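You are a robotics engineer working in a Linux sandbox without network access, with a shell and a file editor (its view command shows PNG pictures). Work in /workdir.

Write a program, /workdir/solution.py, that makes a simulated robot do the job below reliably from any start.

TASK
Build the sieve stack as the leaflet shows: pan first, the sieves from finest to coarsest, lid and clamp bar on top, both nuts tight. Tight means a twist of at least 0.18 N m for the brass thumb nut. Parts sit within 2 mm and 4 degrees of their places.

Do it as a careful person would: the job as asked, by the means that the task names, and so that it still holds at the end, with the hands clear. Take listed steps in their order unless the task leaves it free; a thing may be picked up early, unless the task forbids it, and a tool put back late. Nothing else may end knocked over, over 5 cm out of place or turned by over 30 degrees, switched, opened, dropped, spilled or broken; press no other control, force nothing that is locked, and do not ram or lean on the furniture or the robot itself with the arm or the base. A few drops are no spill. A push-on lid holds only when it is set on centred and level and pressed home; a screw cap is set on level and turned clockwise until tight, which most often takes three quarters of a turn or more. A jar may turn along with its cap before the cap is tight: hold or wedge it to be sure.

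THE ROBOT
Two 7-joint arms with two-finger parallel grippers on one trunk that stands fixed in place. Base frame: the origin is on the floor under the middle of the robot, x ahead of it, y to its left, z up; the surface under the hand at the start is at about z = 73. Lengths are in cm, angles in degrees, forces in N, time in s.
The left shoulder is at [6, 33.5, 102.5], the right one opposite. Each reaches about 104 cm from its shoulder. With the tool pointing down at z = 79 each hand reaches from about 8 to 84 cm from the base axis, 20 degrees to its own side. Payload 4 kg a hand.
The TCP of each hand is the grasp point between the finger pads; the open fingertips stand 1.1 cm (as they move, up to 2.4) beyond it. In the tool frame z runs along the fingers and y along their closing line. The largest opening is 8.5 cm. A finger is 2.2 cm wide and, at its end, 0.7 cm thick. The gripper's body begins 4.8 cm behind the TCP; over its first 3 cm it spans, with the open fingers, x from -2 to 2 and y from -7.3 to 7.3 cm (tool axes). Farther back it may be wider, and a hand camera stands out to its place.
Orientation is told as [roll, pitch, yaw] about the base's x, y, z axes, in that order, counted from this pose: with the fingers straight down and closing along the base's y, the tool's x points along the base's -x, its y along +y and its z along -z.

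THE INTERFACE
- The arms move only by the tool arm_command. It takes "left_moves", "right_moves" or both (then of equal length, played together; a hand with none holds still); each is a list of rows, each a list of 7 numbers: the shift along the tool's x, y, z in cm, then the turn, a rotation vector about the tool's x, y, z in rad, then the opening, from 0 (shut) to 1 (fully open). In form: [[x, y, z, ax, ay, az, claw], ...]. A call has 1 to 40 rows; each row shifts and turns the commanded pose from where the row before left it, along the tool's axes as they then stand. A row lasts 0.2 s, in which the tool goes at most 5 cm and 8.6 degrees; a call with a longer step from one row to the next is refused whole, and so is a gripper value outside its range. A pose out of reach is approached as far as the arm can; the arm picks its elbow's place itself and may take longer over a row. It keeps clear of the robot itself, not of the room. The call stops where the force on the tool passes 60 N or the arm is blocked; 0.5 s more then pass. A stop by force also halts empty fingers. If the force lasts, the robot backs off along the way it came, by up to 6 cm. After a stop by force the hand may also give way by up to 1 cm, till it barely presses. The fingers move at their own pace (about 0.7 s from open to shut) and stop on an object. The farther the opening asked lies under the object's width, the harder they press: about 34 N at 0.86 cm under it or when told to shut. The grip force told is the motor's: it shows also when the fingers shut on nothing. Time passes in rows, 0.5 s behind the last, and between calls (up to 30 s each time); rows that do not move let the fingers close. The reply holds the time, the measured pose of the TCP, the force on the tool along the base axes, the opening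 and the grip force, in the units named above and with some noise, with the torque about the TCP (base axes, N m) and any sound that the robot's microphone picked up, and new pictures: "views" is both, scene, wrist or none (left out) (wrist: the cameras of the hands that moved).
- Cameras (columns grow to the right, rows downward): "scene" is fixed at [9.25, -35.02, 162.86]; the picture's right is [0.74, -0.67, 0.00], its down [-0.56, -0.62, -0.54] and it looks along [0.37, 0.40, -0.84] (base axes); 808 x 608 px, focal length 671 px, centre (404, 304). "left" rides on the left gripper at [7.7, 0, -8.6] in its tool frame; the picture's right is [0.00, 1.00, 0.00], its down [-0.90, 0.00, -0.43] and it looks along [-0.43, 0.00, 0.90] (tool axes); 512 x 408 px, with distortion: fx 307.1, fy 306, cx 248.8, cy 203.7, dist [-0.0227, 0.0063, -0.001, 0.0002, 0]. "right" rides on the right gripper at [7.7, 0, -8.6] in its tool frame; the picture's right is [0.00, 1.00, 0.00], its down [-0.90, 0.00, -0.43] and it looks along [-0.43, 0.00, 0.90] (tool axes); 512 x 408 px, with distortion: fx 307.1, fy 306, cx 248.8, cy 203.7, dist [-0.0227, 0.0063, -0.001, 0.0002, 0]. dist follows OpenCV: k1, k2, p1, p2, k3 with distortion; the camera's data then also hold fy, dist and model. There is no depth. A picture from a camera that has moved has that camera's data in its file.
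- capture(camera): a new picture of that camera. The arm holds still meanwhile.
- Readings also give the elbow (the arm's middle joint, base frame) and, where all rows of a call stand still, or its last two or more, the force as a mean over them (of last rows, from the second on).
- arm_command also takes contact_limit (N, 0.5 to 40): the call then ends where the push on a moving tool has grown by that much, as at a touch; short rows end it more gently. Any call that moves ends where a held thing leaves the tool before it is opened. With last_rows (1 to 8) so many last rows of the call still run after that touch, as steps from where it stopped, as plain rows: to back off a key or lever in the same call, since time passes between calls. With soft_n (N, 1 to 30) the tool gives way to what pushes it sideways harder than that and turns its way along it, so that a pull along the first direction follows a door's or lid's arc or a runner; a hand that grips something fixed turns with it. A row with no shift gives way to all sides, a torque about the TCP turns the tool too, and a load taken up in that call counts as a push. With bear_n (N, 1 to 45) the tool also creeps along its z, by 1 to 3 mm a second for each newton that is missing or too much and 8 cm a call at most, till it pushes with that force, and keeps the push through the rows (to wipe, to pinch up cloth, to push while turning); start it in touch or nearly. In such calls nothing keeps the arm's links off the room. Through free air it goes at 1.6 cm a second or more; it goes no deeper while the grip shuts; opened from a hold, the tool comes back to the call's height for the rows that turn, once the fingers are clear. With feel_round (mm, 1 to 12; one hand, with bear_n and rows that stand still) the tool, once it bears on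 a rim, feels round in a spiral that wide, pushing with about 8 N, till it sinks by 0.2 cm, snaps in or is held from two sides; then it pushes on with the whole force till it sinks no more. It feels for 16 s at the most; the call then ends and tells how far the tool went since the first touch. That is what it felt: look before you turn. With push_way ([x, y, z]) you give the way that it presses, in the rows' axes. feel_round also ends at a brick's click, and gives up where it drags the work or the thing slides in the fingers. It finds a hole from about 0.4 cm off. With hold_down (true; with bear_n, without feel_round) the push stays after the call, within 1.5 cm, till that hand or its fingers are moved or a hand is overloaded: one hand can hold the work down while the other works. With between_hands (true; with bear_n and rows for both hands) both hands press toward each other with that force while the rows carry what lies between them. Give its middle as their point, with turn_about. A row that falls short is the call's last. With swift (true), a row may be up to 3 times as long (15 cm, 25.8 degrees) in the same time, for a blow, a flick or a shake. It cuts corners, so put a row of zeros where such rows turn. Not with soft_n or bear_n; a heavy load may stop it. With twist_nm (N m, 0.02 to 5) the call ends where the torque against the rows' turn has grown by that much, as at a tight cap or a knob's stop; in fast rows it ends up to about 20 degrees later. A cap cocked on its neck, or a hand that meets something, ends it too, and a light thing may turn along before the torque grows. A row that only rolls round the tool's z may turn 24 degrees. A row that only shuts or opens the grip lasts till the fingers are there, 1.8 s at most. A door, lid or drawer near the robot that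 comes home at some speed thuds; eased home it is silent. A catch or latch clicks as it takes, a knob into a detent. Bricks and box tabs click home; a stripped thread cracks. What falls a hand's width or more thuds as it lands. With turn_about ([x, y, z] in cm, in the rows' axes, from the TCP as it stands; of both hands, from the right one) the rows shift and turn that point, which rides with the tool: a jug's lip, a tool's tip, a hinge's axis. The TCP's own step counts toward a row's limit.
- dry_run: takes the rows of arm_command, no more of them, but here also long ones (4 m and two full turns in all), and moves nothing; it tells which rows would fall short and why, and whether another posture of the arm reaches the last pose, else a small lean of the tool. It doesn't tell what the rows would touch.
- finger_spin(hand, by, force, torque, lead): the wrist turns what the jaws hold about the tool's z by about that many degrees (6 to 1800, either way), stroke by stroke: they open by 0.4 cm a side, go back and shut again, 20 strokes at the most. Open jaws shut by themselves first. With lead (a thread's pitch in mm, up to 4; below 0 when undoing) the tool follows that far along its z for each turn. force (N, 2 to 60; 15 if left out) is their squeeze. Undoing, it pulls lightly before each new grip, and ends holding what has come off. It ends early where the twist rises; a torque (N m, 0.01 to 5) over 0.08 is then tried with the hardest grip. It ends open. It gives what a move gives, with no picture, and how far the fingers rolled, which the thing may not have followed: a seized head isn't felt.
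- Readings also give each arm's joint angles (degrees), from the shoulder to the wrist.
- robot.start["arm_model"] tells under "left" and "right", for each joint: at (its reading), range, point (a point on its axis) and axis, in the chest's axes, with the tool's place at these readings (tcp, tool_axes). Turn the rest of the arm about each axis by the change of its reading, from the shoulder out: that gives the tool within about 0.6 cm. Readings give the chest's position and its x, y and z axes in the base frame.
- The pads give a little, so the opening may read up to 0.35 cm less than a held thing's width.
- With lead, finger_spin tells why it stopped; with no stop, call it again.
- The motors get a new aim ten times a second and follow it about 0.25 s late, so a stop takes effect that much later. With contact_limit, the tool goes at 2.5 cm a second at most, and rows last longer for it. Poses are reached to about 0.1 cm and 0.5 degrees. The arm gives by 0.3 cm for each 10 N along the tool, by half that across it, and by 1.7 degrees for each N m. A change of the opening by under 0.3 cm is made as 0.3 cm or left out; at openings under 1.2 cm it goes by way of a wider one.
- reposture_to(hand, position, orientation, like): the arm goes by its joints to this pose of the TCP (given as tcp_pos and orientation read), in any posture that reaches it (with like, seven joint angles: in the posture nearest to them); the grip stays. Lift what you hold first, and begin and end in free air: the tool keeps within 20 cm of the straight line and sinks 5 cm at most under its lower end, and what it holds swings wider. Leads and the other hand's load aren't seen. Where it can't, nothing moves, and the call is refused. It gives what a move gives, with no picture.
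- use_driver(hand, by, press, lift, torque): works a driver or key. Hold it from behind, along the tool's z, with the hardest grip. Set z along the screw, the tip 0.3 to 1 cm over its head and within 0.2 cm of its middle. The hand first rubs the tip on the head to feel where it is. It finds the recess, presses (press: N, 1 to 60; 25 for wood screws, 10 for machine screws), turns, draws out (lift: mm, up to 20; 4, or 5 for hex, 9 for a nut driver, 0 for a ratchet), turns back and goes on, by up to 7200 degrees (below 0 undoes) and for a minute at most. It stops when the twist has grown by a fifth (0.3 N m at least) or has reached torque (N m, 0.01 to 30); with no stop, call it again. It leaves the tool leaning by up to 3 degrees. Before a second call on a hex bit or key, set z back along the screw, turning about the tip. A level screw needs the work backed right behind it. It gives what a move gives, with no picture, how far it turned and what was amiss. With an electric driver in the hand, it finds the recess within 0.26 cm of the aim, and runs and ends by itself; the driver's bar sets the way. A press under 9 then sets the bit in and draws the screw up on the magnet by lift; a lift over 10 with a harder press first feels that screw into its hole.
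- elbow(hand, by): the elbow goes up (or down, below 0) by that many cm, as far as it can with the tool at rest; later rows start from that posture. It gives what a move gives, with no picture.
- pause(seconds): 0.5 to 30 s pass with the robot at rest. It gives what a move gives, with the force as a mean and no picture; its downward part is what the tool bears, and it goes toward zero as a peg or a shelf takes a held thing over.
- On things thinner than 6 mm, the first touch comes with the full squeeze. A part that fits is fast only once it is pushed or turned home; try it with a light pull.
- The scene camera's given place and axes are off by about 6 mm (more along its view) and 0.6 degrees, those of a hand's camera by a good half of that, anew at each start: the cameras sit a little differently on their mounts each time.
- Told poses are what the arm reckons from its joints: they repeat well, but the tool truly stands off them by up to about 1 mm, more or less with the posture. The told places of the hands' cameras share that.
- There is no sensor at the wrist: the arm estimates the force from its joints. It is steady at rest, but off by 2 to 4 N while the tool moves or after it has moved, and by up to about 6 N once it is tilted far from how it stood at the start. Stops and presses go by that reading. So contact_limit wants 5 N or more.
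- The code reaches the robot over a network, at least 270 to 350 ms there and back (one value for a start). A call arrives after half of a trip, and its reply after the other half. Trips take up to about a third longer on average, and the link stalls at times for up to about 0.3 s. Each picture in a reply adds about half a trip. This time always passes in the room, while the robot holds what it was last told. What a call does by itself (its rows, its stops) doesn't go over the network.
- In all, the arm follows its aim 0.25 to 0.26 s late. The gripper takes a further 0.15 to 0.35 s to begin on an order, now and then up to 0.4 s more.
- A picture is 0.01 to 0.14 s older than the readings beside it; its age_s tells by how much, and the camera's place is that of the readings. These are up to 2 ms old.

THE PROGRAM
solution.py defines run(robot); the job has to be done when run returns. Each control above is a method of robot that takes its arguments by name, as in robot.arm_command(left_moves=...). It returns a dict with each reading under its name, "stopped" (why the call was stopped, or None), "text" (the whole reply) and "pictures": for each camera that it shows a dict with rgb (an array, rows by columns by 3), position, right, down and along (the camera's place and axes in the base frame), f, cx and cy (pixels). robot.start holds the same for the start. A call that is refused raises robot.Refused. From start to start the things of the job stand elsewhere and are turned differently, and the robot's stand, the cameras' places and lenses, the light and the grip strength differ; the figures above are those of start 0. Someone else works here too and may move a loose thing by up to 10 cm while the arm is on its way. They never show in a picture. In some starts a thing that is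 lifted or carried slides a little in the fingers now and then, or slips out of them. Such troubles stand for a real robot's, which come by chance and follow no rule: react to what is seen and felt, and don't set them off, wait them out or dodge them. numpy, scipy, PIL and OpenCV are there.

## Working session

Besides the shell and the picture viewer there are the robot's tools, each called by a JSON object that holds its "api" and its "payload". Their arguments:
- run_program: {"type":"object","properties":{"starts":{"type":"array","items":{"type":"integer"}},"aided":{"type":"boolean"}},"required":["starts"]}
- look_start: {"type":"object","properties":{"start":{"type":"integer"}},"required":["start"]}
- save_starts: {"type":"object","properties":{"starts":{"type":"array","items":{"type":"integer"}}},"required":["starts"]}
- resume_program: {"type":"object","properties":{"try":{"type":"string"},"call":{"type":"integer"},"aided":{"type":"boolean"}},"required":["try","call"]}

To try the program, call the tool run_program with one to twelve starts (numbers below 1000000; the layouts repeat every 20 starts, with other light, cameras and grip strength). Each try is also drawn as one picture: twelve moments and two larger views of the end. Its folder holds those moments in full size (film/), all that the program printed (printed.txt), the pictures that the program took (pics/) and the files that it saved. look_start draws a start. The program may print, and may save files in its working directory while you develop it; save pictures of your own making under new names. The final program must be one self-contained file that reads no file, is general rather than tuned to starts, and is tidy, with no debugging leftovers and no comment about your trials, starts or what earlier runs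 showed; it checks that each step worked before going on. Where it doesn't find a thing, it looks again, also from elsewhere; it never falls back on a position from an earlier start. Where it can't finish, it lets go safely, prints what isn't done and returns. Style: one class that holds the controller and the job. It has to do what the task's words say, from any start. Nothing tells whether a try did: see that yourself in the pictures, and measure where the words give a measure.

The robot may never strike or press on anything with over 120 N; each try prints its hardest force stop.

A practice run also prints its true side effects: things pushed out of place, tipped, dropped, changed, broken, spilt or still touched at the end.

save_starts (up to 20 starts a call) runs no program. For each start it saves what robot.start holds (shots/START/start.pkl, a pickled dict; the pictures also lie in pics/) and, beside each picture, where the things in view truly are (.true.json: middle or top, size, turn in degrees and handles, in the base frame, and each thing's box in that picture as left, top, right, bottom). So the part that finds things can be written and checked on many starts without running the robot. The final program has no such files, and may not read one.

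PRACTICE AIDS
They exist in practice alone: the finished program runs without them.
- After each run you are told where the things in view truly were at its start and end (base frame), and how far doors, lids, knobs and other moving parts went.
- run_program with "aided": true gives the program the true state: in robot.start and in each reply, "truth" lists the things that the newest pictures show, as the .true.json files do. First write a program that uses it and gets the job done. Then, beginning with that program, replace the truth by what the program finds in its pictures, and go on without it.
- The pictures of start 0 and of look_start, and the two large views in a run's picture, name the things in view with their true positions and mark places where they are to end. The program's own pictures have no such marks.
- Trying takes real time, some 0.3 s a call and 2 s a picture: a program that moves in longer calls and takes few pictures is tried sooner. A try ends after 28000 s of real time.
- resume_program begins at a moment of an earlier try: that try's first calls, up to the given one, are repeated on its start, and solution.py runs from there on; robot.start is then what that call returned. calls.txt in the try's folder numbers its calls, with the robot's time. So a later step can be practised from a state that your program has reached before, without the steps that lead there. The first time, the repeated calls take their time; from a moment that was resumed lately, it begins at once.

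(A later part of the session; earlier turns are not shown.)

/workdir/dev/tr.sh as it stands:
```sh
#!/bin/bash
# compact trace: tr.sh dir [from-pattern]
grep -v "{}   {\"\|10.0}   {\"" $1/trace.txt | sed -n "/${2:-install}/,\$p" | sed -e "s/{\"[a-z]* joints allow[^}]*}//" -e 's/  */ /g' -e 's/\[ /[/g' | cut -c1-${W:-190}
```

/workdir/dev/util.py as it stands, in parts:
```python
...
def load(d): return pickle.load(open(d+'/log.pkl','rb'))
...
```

```bash
cd /workdir; ls runs | tail -30
```

```text
006_start8
007_start8
008_start0
008_start14
008_start16
008_start9
009_start1
009_start10
009_start11
009_start12
009_start13
009_start2
009_start3
009_start4
009_start5
009_start6
009_start7
009_start8
010_start15
010_start17
010_start18
010_start19
011_start0
011_start18
011_start4
011_start8
012_start0
012_start18
012_start4
012_start8
```

View /workdir/start0/pics/000_scene.png

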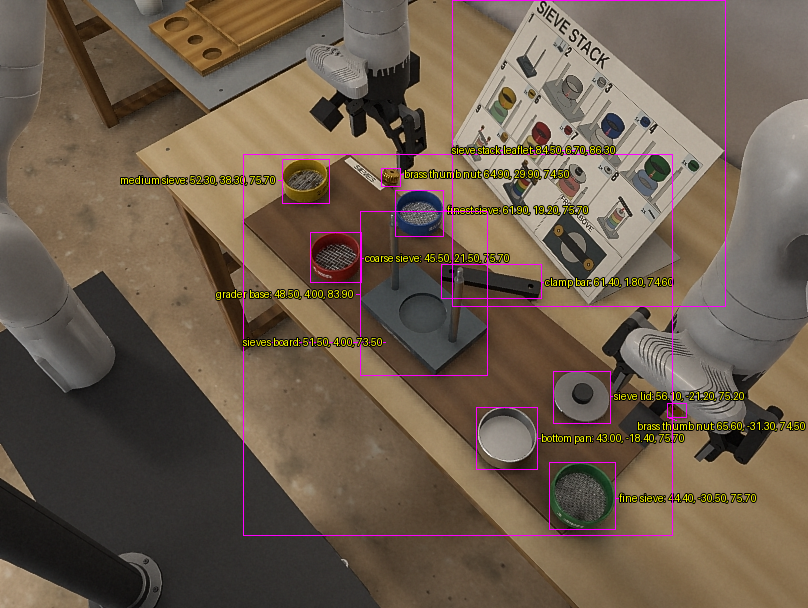

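```bash
cd /workdir && cat dev/util.py | head -60; for s in 0 18; do echo == $s; W=210 dev/tr.sh runs/012_start$s "install left nut" | grep -v "plan\|track\|find" | head -34; done
```

```text
import sys, pickle, json, glob, time, os
D=os.path.dirname(os.path.abspath(__file__))
for f in sorted(glob.glob(D+"/p[0-5]_*.py")): exec(compile(open(f).read(),f,"exec"))
np.set_printoptions(precision=3,suppress=True,linewidth=170)
def overlay(view,items,scale=3,pad=25,others=(),size=None):
    im=cv2.resize(np.clip(view.image[...,::-1],0,255).astype(np.uint8),None,fx=scale,fy=scale,interpolation=cv2.INTER_CUBIC); allp=[]
    for body,place in items:
        e=visible_edges(view,body,place,others)
        if not len(e): continue
        px=project(view,carry(place,e[:,:3]))[0]; allp.append(px)
        for u,v in px: cv2.circle(im,(int(((u+.5)*scale-.5)*16),int(((v+.5)*scale-.5)*16)),14,(255,0,255),-1,cv2.LINE_AA,4)
    if pad is None or not allp: return im if size is None else cv2.resize(im,size,interpolation=cv2.INTER_AREA)
    a=np.vstack(allp); c=(a.min(0)+a.max(0))/2*scale; h=((a.max(0)-a.min(0)).max()/2+pad/scale)*scale
    im=cv2.getRectSubPix(im,(int(2*h),int(2*h)),tuple(map(float,c)))
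    return cv2.resize(im,size or (400,400),interpolation=cv2.INTER_AREA)
def sheet(ims,n,path='view/a.png'):
    ims=list(ims)
    while len(ims)%n: ims.append(np.zeros_like(ims[0]))
    cv2.imwrite(path,np.vstack([np.hstack(ims[k:k+n]) for k in range(0,len(ims),n)]))
def load(d): return pickle.load(open(d+'/log.pkl','rb'))
def rundir(i,runs=('008','009','010')): return [d for r in runs for d in glob.glob(f'/workdir/runs/{r}_start{i}')][0]
def truth_of(log):
    T=[]
    for n,t,k,r in log:
        for x in r.get('truth',[]):
            if not any(x['name']==u['name'] and np.linalg.norm(np.array(x['centre'])-u['centre'])<3 for u in T): T.append(x)
    return T
def setup(i):
    log=load(rundir(i)); V=[]
    for n,t,k,r in log[1:]:
        for h in r.get('pictures',{}):
            v=make_view(r['pictures'][h],h,r[h+'_width']); v.tag=t; V.append(v)
    T=truth_of(log); b=[t for t in T if 'base' in t['name']][0]['centre']; base=thing('base',BASE,place=shift(b[0],b[1],74))
    f=f'/workdir/dev/cache/m{i}.pkl'
    if not os.path.exists(f):
        os.makedirs('/workdir/dev/cache',exist_ok=True)
        pickle.dump({h:fit_mount(base,[v for v in V if v.hand==h and v.tag=='calib']) for h in SIDE},open(f,'wb'))
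    M=pickle.load(open(f,'rb'))
    for h in SIDE:
        for v in V:
            if v.hand==h: v.camera=v.told@M[h][0]
        w=wood_colour([v for v in V if v.hand==h and v.tag=='survey'])
        for v in V:
            if v.hand==h: v.wood=w
    return V,T,base
KINDS=[('finest sieve',SIEVE,'blue'),('fine sieve',SIEVE,'green'),('medium sieve',SIEVE,'gold'),('coarse sieve',SIEVE,'red'),('sieve lid',LID,'grey'),('bottom pan',PAN,'grey'),('clamp bar',BAR,'grey'),('brass thumb nut',NUT,'gold'),('brass thumb nut',NUT,'gold')]
def replay(d):
    """views by call number, calibrated as the run had them"""
    log=load(d); st=pickle.load(open(d+'/state.pkl','rb')); V={}
    for i,(n,t,k,r) in enumerate(log):
        for h in (r.get('pictures') or {}) if i else ():
            v=make_view(r['pictures'][h],h,r[h+'_width']); v.tag=t; told=shift(*st['offset'][h])@v.told
            v.camera,v.tool,v.wood=told@st['mount'][h],told@inverse(CAMERA_MOUNT),st['wood'].get(h); v.truth=r.get('truth'); V[i]=v
    return log,V,thing('base',BASE,place=st['base'])
def show(views,n=3,scale=1):
    sheet([cv2.resize(np.clip(v.image[...,::-1],0,255).astype(np.uint8),None,fx=scale,fy=scale) for v in views],n)
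== 0
 174 360 install left nut
 174 360 pick_up left nut
 186 383 check_grip True w3.00 sc 0.36/0.41 grip [-0.28 0. 2.91] lean 15.4 at [16.45 25.96 4.5 ] tilt 22.1 | true [16.4 26. 4.4] tilt 23 err [0.05 -0.04 0.1 ]
 186 383 set_aside left nut left
 188 387 check_grip True w3.00 sc 0.41/0.44 grip [-0.28 0. 2.91] lean 15.5 at [2.54 23.45 2.84] tilt 0.1 | true [2.5 23.5 2.8] tilt 1 err [0.04 -0.05 0.04]
 190 388 > arm_command {'contact_limit': 7.0} STOP stopped in row 7 (left hand): the force on the tool changed by as much as was asked; the commanded pose now lies on the row's line, as far along as th {'stoppe
 190 391 check_grip True w3.00 sc 0.45/0.47 grip [-0.29 0. 2.91] lean 16.0 at [2.52 23.54 1.09] tilt 0.6 | true [2.5 23.6 1. ] tilt 1 err [0.02 -0.06 0.09]
 190 391 lower height 0.09
 192 394 search left nut
 196 403 pick_up left nut
 206 423 check_grip True w3.05 sc 0.57/0.59 grip [-0. 0. 2.92] lean 0.2 at [2.57 23.59 4.89] tilt 0.4 | true [2.5 23.6 4.9] tilt 0 err [0.07 -0.01 -0.01]
 208 430 check_grip True w3.05 sc 0.62/0.62 grip [0.01 0.01 2.91] lean 0.1 at [0.07 6.44 22.29] tilt 0.2 | true [0.1 6.5 22.3] tilt 0 err [-0.03 -0.06 -0.01]
 208 430 start_thread left nut left
 210 432 > arm_command {'bear_n': 8.0, 'feel_round': 3.0} {'the left tool went since the first touch': [-0.1, 0.05, -0.09]} F [-1.9, 0.7, 7.4] w 3.05 p [48.43, 10.49, 96.27]
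 211 450 > arm_command {'bear_n': 5.0} F [1.9, -1.5, 3.9] w 3.05 p [48.41, 10.46, 96.19]
 212 456 > arm_command {'contact_limit': 6.0} STOP stopped in row 6 (left hand): the force on the tool changed by as much as was asked; the commanded pose now lies on the row's line, as far along as th {'stoppe
 213 459 tighten left nut left
 216 462 > finger_spin {'by': 1800, 'lead': 1.25, 'torque': 0.3} {'fingers rolled': 820.0, 'strokes': 6} F [-0.1, 1.0, 1.4] w 4.56 p [48.4, 10.45, 96.01]
 217 526 > finger_spin {'by': 1800, 'lead': 1.25, 'torque': 0.3} {'fingers rolled': 720.0, 'strokes': 5} F [-0.9, 1.6, 1.2] w 4.65 p [48.39, 10.51, 95.83]
 218 588 > finger_spin {'by': 1800, 'lead': 1.25, 'torque': 0.3} STOP the twist at the wrist rose to the torque asked for {'fingers rolled': 424.0, 'strokes': 5} F [-0.9, 1.1, -0.3] w 4.59 p [48.39, 10.44, 95.7
 220 644 sits_at True [-0.12 0.02 -0. ] 0.0 0.49; [-0.14 0.08 -0.17] 5.5 0.53; at [0.02 6.4 19.7 ] tilt 0.0 | true [0. 6.4 19.7] tilt 0 err [0.02 -0. 0. ]
 220 644 install right nut
 220 644 pick_up right nut
 232 669 check_grip True w2.97 sc 0.58/0.60 grip [-1.29 -0. 2.19] lean 74.8 at [17.08 -35.18 4.43] tilt 90.7 | true [17.1 -35.3 4.5] tilt 91 err [-0.02 0.12 -0.07]
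 232 669 set_aside right nut right
 234 676 check_grip True w2.97 sc 0.56/0.57 grip [-1.28 -0. 2.17] lean 74.7 at [2.45 -23.55 3.1 ] tilt 15.0 | true [2.5 -23.7 3. ] tilt 15 err [-0.05 0.15 0.1 ]
 236 678 > arm_command {'contact_limit': 7.0} STOP stopped in row 7 (right hand): the force on the tool changed by as much as was asked; the commanded pose now lies on the row's line, as far along as t {'stoppe
 236 680 check_grip True w2.97 sc 0.56/0.57 grip [-1.25 -0.01 2.14] lean 74.6 at [2.41 -23.55 1.45] tilt 14.9 | true [2.4 -23.6 1.4] tilt 15 err [0.01 0.05 0.05]
 236 680 lower height 0.10
 238 684 search right nut
 242 691 pick_up right nut
 252 712 check_grip True w2.97 sc 0.65/0.66 grip [-0. -0. 2.85] lean 0.4 at [2.5 -23.72 4.98] tilt 0.5 | true [2.6 -23.8 5. ] tilt 0 err [-0.1 0.08 -0.02]
 254 719 check_grip True w2.97 sc 0.60/0.61 grip [0.01 -0. 2.85] lean 0.3 at [0. -6.33 22.15] tilt 0.1 | true [0.1 -6.4 22.1] tilt 0 err [-0.1 0.07 0.05]
 254 719 start_thread right nut right
== 18
 158 335 install left nut
 158 335 pick_up left nut
 170 358 search left nut
 174 366 pick_up left nut
 184 386 check_grip True w3.04 sc 0.64/0.66 grip [0.01 0.01 2.9 ] lean 0.3 at [8.63 32.04 5.02] tilt 0.2 | true [8.6 32.1 5. ] tilt 0 err [0.03 -0.06 0.02]
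 186 393 check_grip True w3.00 sc 0.65/0.65 grip [0. 0.01 2.9 ] lean 0.4 at [0. 6.3 22.23] tilt 0.2 | true [0. 6.3 22.2] tilt 0 err [0. -0. 0.03]
 186 393 start_thread left nut left
 188 394 > arm_command {'bear_n': 8.0, 'feel_round': 3.0} STOP stopped in row 3 (left hand): it sank and bears again, or is held from two sides; the commanded pose is now the measured one {'the left tool went s
 189 405 > arm_command {'bear_n': 5.0} F [-11.1, 0.9, 4.2] w 2.96 p [53.67, 0.4, 96.25]
 190 411 > arm_command {'contact_limit': 6.0} STOP stopped in row 6 (left hand): the force on the tool changed by as much as was asked; the commanded pose now lies on the row's line, as far along as th {'stoppe
 191 415 tighten left nut left
 194 418 > finger_spin {'by': 1800, 'lead': 1.25, 'torque': 0.3} {'fingers rolled': 780.0, 'strokes': 5} F [-1.8, -1.5, -3.3] w 4.48 p [53.54, 0.43, 96.19]
 195 479 > finger_spin {'by': 1800, 'lead': 1.25, 'torque': 0.3} {'fingers rolled': 730.0, 'strokes': 5} F [-2.1, 0.2, -1.4] w 4.48 p [53.49, 0.45, 95.95]
 196 540 > finger_spin {'by': 1800, 'lead': 1.25, 'torque': 0.3} STOP the twist at the wrist rose to the torque asked for {'fingers rolled': 450.0, 'strokes': 5} F [0.5, -1.6, -2.0] w 4.48 p [53.48, 0.41, 95.79
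 198 597 sits_at True [0.02 0.06 0. ] 0.0 0.60; [0.04 0.01 0.18] 1.4 0.61; at [0.01 6.4 19.7 ] tilt 0.0 | true [-0.1 6.4 19.7] tilt 0 err [0.11 -0. 0. ]
 198 597 install right nut
 198 597 pick_up right nut
 211 624 check_grip True w3.00 sc 0.54/0.52 grip [-0.68 0. 2.94] lean 29.8 at [16.41 -16.76 4.58] tilt 23.8 | true [16.3 -16.8 4.5] tilt 23 err [0.11 0.04 0.08]
 211 624 set_aside right nut right
 213 628 check_grip True w3.00 sc 0.41/0.48 grip [-0.65 -0. 2.9 ] lean 29.6 at [2.39 -23.51 3.13] tilt 14.7 | true [2.2 -23.6 3. ] tilt 14 err [0.19 0.09 0.13]
 215 629 > arm_command {'contact_limit': 7.0} STOP stopped in row 7 (right hand): the force on the tool changed by as much as was asked; the commanded pose now lies on the row's line, as far along as t {'stoppe
 215 631 check_grip True w3.00 sc 0.47/0.59 grip [-0.55 -0. 2.73] lean 30.0 at [2.55 -23.54 1.64] tilt 15.5 | true [2.4 -23.6 1.3] tilt 15 err [0.15 0.06 0.34]
 215 631 lower height 0.29
 217 635 search right nut
 221 642 pick_up right nut
 231 666 check_grip True w3.04 sc 0.67/0.69 grip [-0.03 -0.01 2.83] lean 0.3 at [2.37 -23.47 5. ] tilt 0.4 | true [2.3 -23.5 5. ] tilt 0 err [0.07 0.03 -0. ]
 233 674 check_grip True w3.04 sc 0.64/0.63 grip [-0.03 -0.01 2.85] lean 0.2 at [0.08 -6.48 22.29] tilt 0.3 | true [0. -6.6 22.3] tilt 1 err [0.08 0.12 -0.01]
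 233 674 start_thread right nut right
 235 675 > arm_command {'bear_n': 8.0, 'feel_round': 3.0} STOP stopped in row 3 (right hand): it sank and bears again, or is held from two sides; the commanded pose is now the measured one {'the right tool went
 236 684 > arm_command {'bear_n': 5.0} F [-3.1, -2.0, 3.4] w 3.04 p [53.66, -12.41, 96.16]
 237 690 > arm_command {'contact_limit': 6.0} STOP stopped in row 6 (right hand): the force on the tool changed by as much as was asked; the commanded pose now lies on the row's line, as far along as t {'stoppe
 238 693 tighten right nut right
 241 696 > finger_spin {'by': 1800, 'lead': 1.25, 'torque': 0.3} {'fingers rolled': 820.0, 'strokes': 6} F [-0.7, 0.3, 0.5] w 4.56 p [53.62, -12.38, 95.93]
 242 759 > finger_spin {'by': 1800, 'lead': 1.25, 'torque': 0.3} {'fingers rolled': 710.0, 'strokes': 5} F [-0.5, 0.3, 0.3] w 4.56 p [53.65, -12.33, 95.65]
```

```bash
cd /workdir && python3 - <<'E'
import pickle
for s,rng in ((0,range(209,220)),(18,list(range(187,197))+list(range(234,240)))):
    log=pickle.load(open(f'runs/012_start{s}/log.pkl','rb'))
    for i in rng:
        n,t,k,r=log[i]
        if n=='dry_run': continue
        h=k.get('hand') or ('left' if 'left_moves' in k else 'right')
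        print(i,n[:6],{a:b for a,b in k.items() if 'moves' not in a and a!='hand'},r[h+'_tcp_pos'],r[h+'_force'],r[h+'_wrist_torque'],r[h+'_grip_force'],r[h+'_joint angles'][6])
log=pickle.load(open(f'runs/012_start0/log.pkl','rb'))
print(log[211][3]['text'])
print(log[212][3]['text'])
print([k for k in log[214][3].keys()])
E
cat runs/012_start0/printed.txt | tail -30 | cut -c1-300
```

```text
209 arm_co {} [48.58, 10.42, 96.99] [-0.1, 1.2, 0.8] [-0.2, -0.12, 0.23] 33.1 -61.4
210 arm_co {'bear_n': 8.0, 'feel_round': 3.0} [48.43, 10.49, 96.27] [-1.9, 0.7, 7.4] [-0.41, -0.32, 0.23] 33.9 -62.4
211 arm_co {'bear_n': 5.0} [48.41, 10.46, 96.19] [1.9, -1.5, 3.9] [0.03, -0.06, 0.08] 33.6 111.9
212 arm_co {'contact_limit': 6.0} [48.41, 10.46, 96.2] [2.8, -1.7, -0.9] [-0.03, -0.06, 0.04] 33.3 111.7
213 arm_co {} [48.41, 10.46, 96.2] [2.6, -1.7, -0.8] [-0.04, -0.1, 0.05] 33.3 111.7
214 arm_co {} [48.33, 10.54, 96.18] [0.2, 1.9, -0.7] [-0.19, 0.02, 0.1] 0.1 111.8
215 arm_co {} [48.42, 10.62, 96.21] [-0.2, 2.0, -0.5] [-0.3, -0.01, 0.2] 0.1 111.9
216 finger {'by': 1800, 'lead': 1.25, 'torque': 0.3} [48.4, 10.45, 96.01] [-0.1, 1.0, 1.4] [-0.24, -0.25, 0.13] 0.0 175.2
217 finger {'by': 1800, 'lead': 1.25, 'torque': 0.3} [48.39, 10.51, 95.83] [-0.9, 1.6, 1.2] [-0.19, -0.15, 0.15] 0.0 175.3
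218 finger {'by': 1800, 'lead': 1.25, 'torque': 0.3} [48.39, 10.44, 95.73] [-0.9, 1.1, -0.3] [-0.25, -0.23, 0.2] 0.1 27.9
219 arm_co {} [48.39, 10.43, 95.72] [-1.0, 1.1, -0.1] [-0.23, -0.25, 0.2] 0.0 27.9
187 arm_co {} [53.46, 0.43, 97.01] [-1.0, 0.5, -1.2] [-0.02, -0.2, 0.09] 34.5 -69.7
188 arm_co {'bear_n': 8.0, 'feel_round': 3.0} [53.82, 0.5, 96.38] [-6.4, 0.0, -2.6] [0.27, -0.3, 0.07] 34.5 -68.5
189 arm_co {'bear_n': 5.0} [53.67, 0.4, 96.25] [-11.1, 0.9, 4.2] [0.36, -0.31, 0.08] 35.4 109.5
190 arm_co {'contact_limit': 6.0} [53.51, 0.41, 96.25] [-4.1, 1.0, -2.9] [0.04, -0.43, 0.03] 35.0 109.7
191 arm_co {} [53.53, 0.41, 96.25] [-7.1, 1.4, -2.5] [0.03, -0.3, 0.05] 35.0 109.7
192 arm_co {} [53.51, 0.41, 96.24] [-0.7, 0.3, -2.7] [0.07, -0.29, 0.06] 0.1 109.6
193 arm_co {} [54.11, 0.49, 96.24] [-1.9, 0.6, -1.7] [-0.02, -0.46, 0.04] 0.1 109.2
194 finger {'by': 1800, 'lead': 1.25, 'torque': 0.3} [53.54, 0.43, 96.19] [-1.8, -1.5, -3.3] [0.28, -0.25, -0.02] 0.0 150.4
195 finger {'by': 1800, 'lead': 1.25, 'torque': 0.3} [53.49, 0.45, 95.95] [-2.1, 0.2, -1.4] [0.03, -0.2, 0.08] 0.1 157.8
196 finger {'by': 1800, 'lead': 1.25, 'torque': 0.3} [53.48, 0.41, 95.79] [0.5, -1.6, -2.0] [0.32, 0.2, 0.19] 0.1 44.1
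234 arm_co {} [53.45, -12.42, 96.89] [-0.1, 0.4, -0.1] [-0.03, 0.03, 0.02] 34.2 104.5
235 arm_co {'bear_n': 8.0, 'feel_round': 3.0} [53.63, -12.32, 96.23] [-1.3, -0.5, -0.7] [0.13, -0.02, 0.0] 34.4 104.4
236 arm_co {'bear_n': 5.0} [53.66, -12.41, 96.16] [-3.1, -2.0, 3.4] [-0.13, 0.04, 0.06] 34.9 -75.2
237 arm_co {'contact_limit': 6.0} [53.66, -12.41, 96.16] [-0.9, 0.0, 0.4] [-0.13, -0.01, 0.01] 35.0 -75.3
238 arm_co {} [53.67, -12.41, 96.16] [-1.7, -1.9, 0.9] [-0.12, -0.03, 0.05] 34.9 -75.4
239 arm_co {} [53.68, -12.31, 96.17] [-0.1, 0.1, 1.4] [-0.01, 0.04, 0.06] 0.1 -75.5
time_s: 456.0
left_tcp_pos: [48.41, 10.46, 96.19]
left_orientation: [0.0, 0.3, 40.4]
left_force: [1.9, -1.5, 3.9]
left_wrist_torque: [0.03, -0.06, 0.08]
left_width: 3.05
left_grip_force: 33.6
left_joint angles: [27.5, 27.3, -0.2, 86.5, -0.2, 66.2, 111.9]
left_elbow: [23.4, 24.58, 139.91]
right_tcp_pos: [41.84, -29.97, 100.06]
right_orientation: [0.1, 0.1, -89.9]
right_force: [-0.3, -2.6, -2.3]
right_wrist_torque: [0.33, -0.11, 0.15]
right_width: 4.51
right_grip_force: 0.1
right_joint angles: [-26.8, 13.4, -38.2, 103.3, 8.8, 66.3, 75.9]
right_elbow: [14.0, -37.81, 143.49]
left joints allow a turn about the tool's z of: [120.0, -340.0]
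chest position: [0.01, -0.0, 102.47]
chest axes: [[1.0, 0.0, 0.0], [0.0, 1.0, 0.0001], [0.0, -0.0001, 1.0]]
time_s: 458.0
left_tcp_pos: [48.41, 10.46, 96.2]
left_orientation: [0.1, 0.3, 40.6]
left_force: [2.8, -1.7, -0.9]
left_wrist_torque: [-0.03, -0.06, 0.04]
left_width: 3.05
left_grip_force: 33.3
left_joint angles: [27.4, 27.4, -0.3, 86.4, -0.1, 66.3, 111.7]
left_elbow: [23.41, 24.59, 139.79]
right_tcp_pos: [41.85, -29.97, 100.06]
right_orientation: [0.1, 0.1, -89.9]
right_force: [-0.4, -2.6, -2.2]
right_wrist_torque: [0.33, -0.14, 0.16]
right_width: 4.51
right_grip_force: 0.0
right_joint angles: [-26.7, 13.4, -38.2, 103.3, 8.9, 66.3, 75.9]
right_elbow: [14.0, -37.81, 143.49]
left joints allow a turn about the tool's z of: [120.0, -340.0]
chest position: [0.02, -0.0, 102.47]
chest axes: [[1.0, 0.0, -0.0001], [0.0, 1.0, 0.0001], [0.0001, -0.0001, 1.0]]
stopped in row 6 (left hand): the force on the tool changed by as much as was asked; the commanded pose now lies on the row's line, as far along as the tool got
['stopped', 'text', 'time_s', 'left_tcp_pos', 'left_orientation', 'left_force', 'left_mean force', 'left_wrist_torque', 'left_width', 'left_grip_force', 'left_joint angles', 'left_elbow', 'right_tcp_pos', 'right_orientation', 'right_force', 'right_mean force', 'right_wrist_torque', 'right_width', 'right_grip_force', 'right_joint angles', 'right_elbow', "left joints allow a turn about the tool's z of", 'chest position', 'chest axes', 'truth', 'pictures']
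The stack is built and both nuts are tight.
```

```bash
cd /workdir && grep -h "sits_at" runs/012_start*/trace.txt | sed -e 's/  */ /g' -e 's/\[ /[/g' | cut -c1-170 | sed -e 's/sits_at True//' -e 's/tilt 0.0 | true/T/' | awk '{ $1="";$2=""; print}'
```

```text
  [0.03 0. 0. ] 0.0 0.56; [0.06 0.02 0.08] 0.4 0.62; at [-0. -0. 3.2] T [0. -0.1 3.2] tilt 0 err [-0. 0.1 0. ]
  [0.03 0.02 0. ] 0.0 0.65; [0.03 0.03 0. ] 0.1 0.65; at [-0. -0. 5.9] T [0.1 0.1 5.9] tilt 0 err [-0.1 -0.1 -0. ]
  [-0.03 0.02 -0. ] 0.0 0.63; [-0.04 -0. 0.04] 0.5 0.63; at [-0. -0. 8.6] T [0. 0.1 8.6] tilt 0 err [-0. -0.1 0. ]
  [0.01 -0.05 0. ] 0.0 0.64; [-0.02 -0.09 0.08] 0.5 0.67; at [-0. -0. 11.3] T [0. 0. 11.3] tilt 0 err [-0. -0. -0.]
  [-0. -0.06 0. ] 0.0 0.63; [-0.02 -0.08 0.04] 0.3 0.66; at [-0. -0. 14.] T [0. 0. 14.] tilt 0 err [-0. -0. -0.]
  [-0.08 0.02 -0. ] 0.0 0.65; [-0.12 -0.01 -0.11] 0.9 0.70; at [-0. -0. 16.19] T [-0.1 0. 16.2] tilt 0 err [0.1 -0. -0.01]
  [0.02 0.01 -0. ] 0.0 0.71; [0.03 -0. -0.06] 1.3 0.71; at [-0. -0. 18.08] T [0. 0. 18.1] tilt 0 err [-0. -0. -0.02]
  [-0.12 0.02 -0. ] 0.0 0.49; [-0.14 0.08 -0.17] 5.5 0.53; at [0.02 6.4 19.7 ] T [0. 6.4 19.7] tilt 0 err [0.02 -0. 0. ]
  [-0.05 -0.02 0. ] 0.0 0.18; [0.05 -0.48 -0.25] 5.0 0.57; at [-0.02 -6.4 19.7 ] T [-0.6 -6.3 19.7] tilt 0 err [0.58 -0.1 -0. ]
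  [0.07 0.04 0. ] 0.0 0.57; [0.08 0.05 0.02] 0.3 0.58; at [0. -0. 3.2] T [0. 0. 3.2] tilt 0 err [0. -0. -0.]
  [-0.02 0.01 -0. ] 0.0 0.61; [-0.02 0. 0.01] 0.4 0.63; at [0. -0. 5.9] T [0. 0. 5.9] tilt 0 err [0. -0. -0.]
  [-0.05 0.03 -0. ] 0.0 0.56; [-0.04 0.04 0.03] 0.8 0.60; at [0. -0. 8.6] T [0. 0. 8.6] tilt 0 err [0. -0. -0.]
  [-0.06 0.05 0. ] 0.0 0.58; [-0.07 -0. 0.09] 0.6 0.64; at [0. -0. 11.3] T [-0.1 0.1 11.3] tilt 0 err [0.1 -0.1 -0. ]
  [0. -0. 0.] 0.0 0.62; [0.02 -0.05 0.08] 0.8 0.66; at [0. -0. 14.] T [0. 0. 14.] tilt 0 err [0. -0. -0.]
  [0.12 0.24 -0. ] 0.0 0.64; [0.08 0.06 -0.27] 0.3 0.58; at [0. -0. 16.19] T [0.1 0.1 16.2] tilt 0 err [-0.1 -0.1 -0.01]
  [0.05 -0.11 -0. ] 0.0 0.77; [0.01 -0.12 -0.01] 4.1 0.79; at [0. -0. 18.08] T [0. 0. 18.1] tilt 0 err [0. -0. -0.02]
  [0.02 0.06 0. ] 0.0 0.60; [0.04 0.01 0.18] 1.4 0.61; at [0.01 6.4 19.7 ] T [-0.1 6.4 19.7] tilt 0 err [0.11 -0. 0. ]
  [0.16 0.01 -0. ] 0.0 0.55; [0.05 0.07 -0.3 ] 4.2 0.59; at [-0.01 -6.4 19.7 ] T [0. -6.4 19.7] tilt 0 err [-0.01 0. -0. ]
  [0.09 0.02 0. ] 0.0 0.56; [0.12 0.03 0.04] 0.1 0.58; at [-0. -0. 3.2] T [0.1 0. 3.2] tilt 0 err [-0.1 -0. 0. ]
  [0.1 0.05 0. ] 0.0 0.65; [0.09 0.05 0.01] 0.2 0.64; at [-0. -0. 5.9] T [0.1 0.1 5.9] tilt 0 err [-0.1 -0.1 -0. ]
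  [-0.03 -0.05 -0. ] 0.0 0.54; [-0.05 -0.07 -0.03] 0.9 0.59; at [-0. -0. 8.6] T [0. 0. 8.6] tilt 0 err [-0. -0. 0.]
  [0.1 0.01 0. ] 0.0 0.65; [0.07 -0.01 0.06] 0.3 0.68; at [-0. -0. 11.3] T [0.1 0. 11.3] tilt 0 err [-0.1 -0. 0. ]
  [0.03 -0.07 0. ] 0.0 0.60; [0.01 -0.08 0.05] 0.2 0.64; at [-0. -0. 14.] T [0. 0. 14.] tilt 0 err [-0. -0. -0.]
  [0.02 0.05 0. ] 0.0 0.64; [0.02 0.05 0.01] 0.4 0.65; at [-0. -0. 16.19] T [0. 0.2 16.2] tilt 0 err [-0. -0.2 -0.01]
  [0.07 -0.02 -0. ] 0.0 0.62; [0.06 0.03 -0.09] 1.6 0.66; at [-0. -0. 18.08] T [0.1 0. 18.1] tilt 0 err [-0.1 -0. -0.02]
  [-0.1 -0.14 -0. ] 0.0 0.16; [-0.08 -0.01 -0.53] 15.3 0.27; at [-0.02 6.4 19.7 ] T [0.1 6.3 19.7] tilt 0 err [-0.12 0.1 0. ]
  [0.03 0.02 0. ] 0.0 0.58; [0.04 0.03 0.02] 0.5 0.63; at [-0. 0. 3.2] T [-0.1 0. 3.2] tilt 0 err [0.1 0. 0. ]
  [-0.02 0.02 -0. ] 0.0 0.64; [-0.03 0.01 0.01] 0.4 0.65; at [-0. 0. 5.9] T [0. 0.1 5.9] tilt 0 err [-0. -0.1 0. ]
  [-0.02 -0. 0. ] 0.0 0.57; [-0.01 0.01 0.04] 0.5 0.59; at [-0. 0. 8.6] T [-0.1 0. 8.6] tilt 0 err [0.1 0. 0. ]
  [0. 0.12 0. ] 0.0 0.65; [-0.02 0.08 0.08] 0.3 0.70; at [-0. 0. 11.3] T [0. 0.2 11.3] tilt 0 err [-0. -0.2 0. ]
  [-0.01 0.01 0. ] 0.0 0.63; [0. -0.03 0.07] 0.7 0.66; at [-0. 0. 14.] T [0. 0.1 14. ] tilt 0 err [-0. -0.1 0. ]
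  [0.09 0.1 -0. ] 0.0 0.61; [0.06 0.07 -0.06] 0.8 0.63; at [-0. 0. 16.19] T [0. 0.1 16.2] tilt 0 err [-0. -0.1 -0.01]
  [0.03 0.12 -0. ] 0.0 0.77; [0.02 0.13 -0.01] 0.9 0.78; at [-0. 0. 18.08] T [0. 0.1 18.1] tilt 0 err [-0. -0.1 -0.02]
  [0.07 0.08 -0. ] 0.0 0.21; [0.35 0.4 0.19] 0.8 0.62; at [0.01 6.4 19.7 ] T [-0.4 6.4 19.7] tilt 0 err [0.41 -0. -0. ]
```

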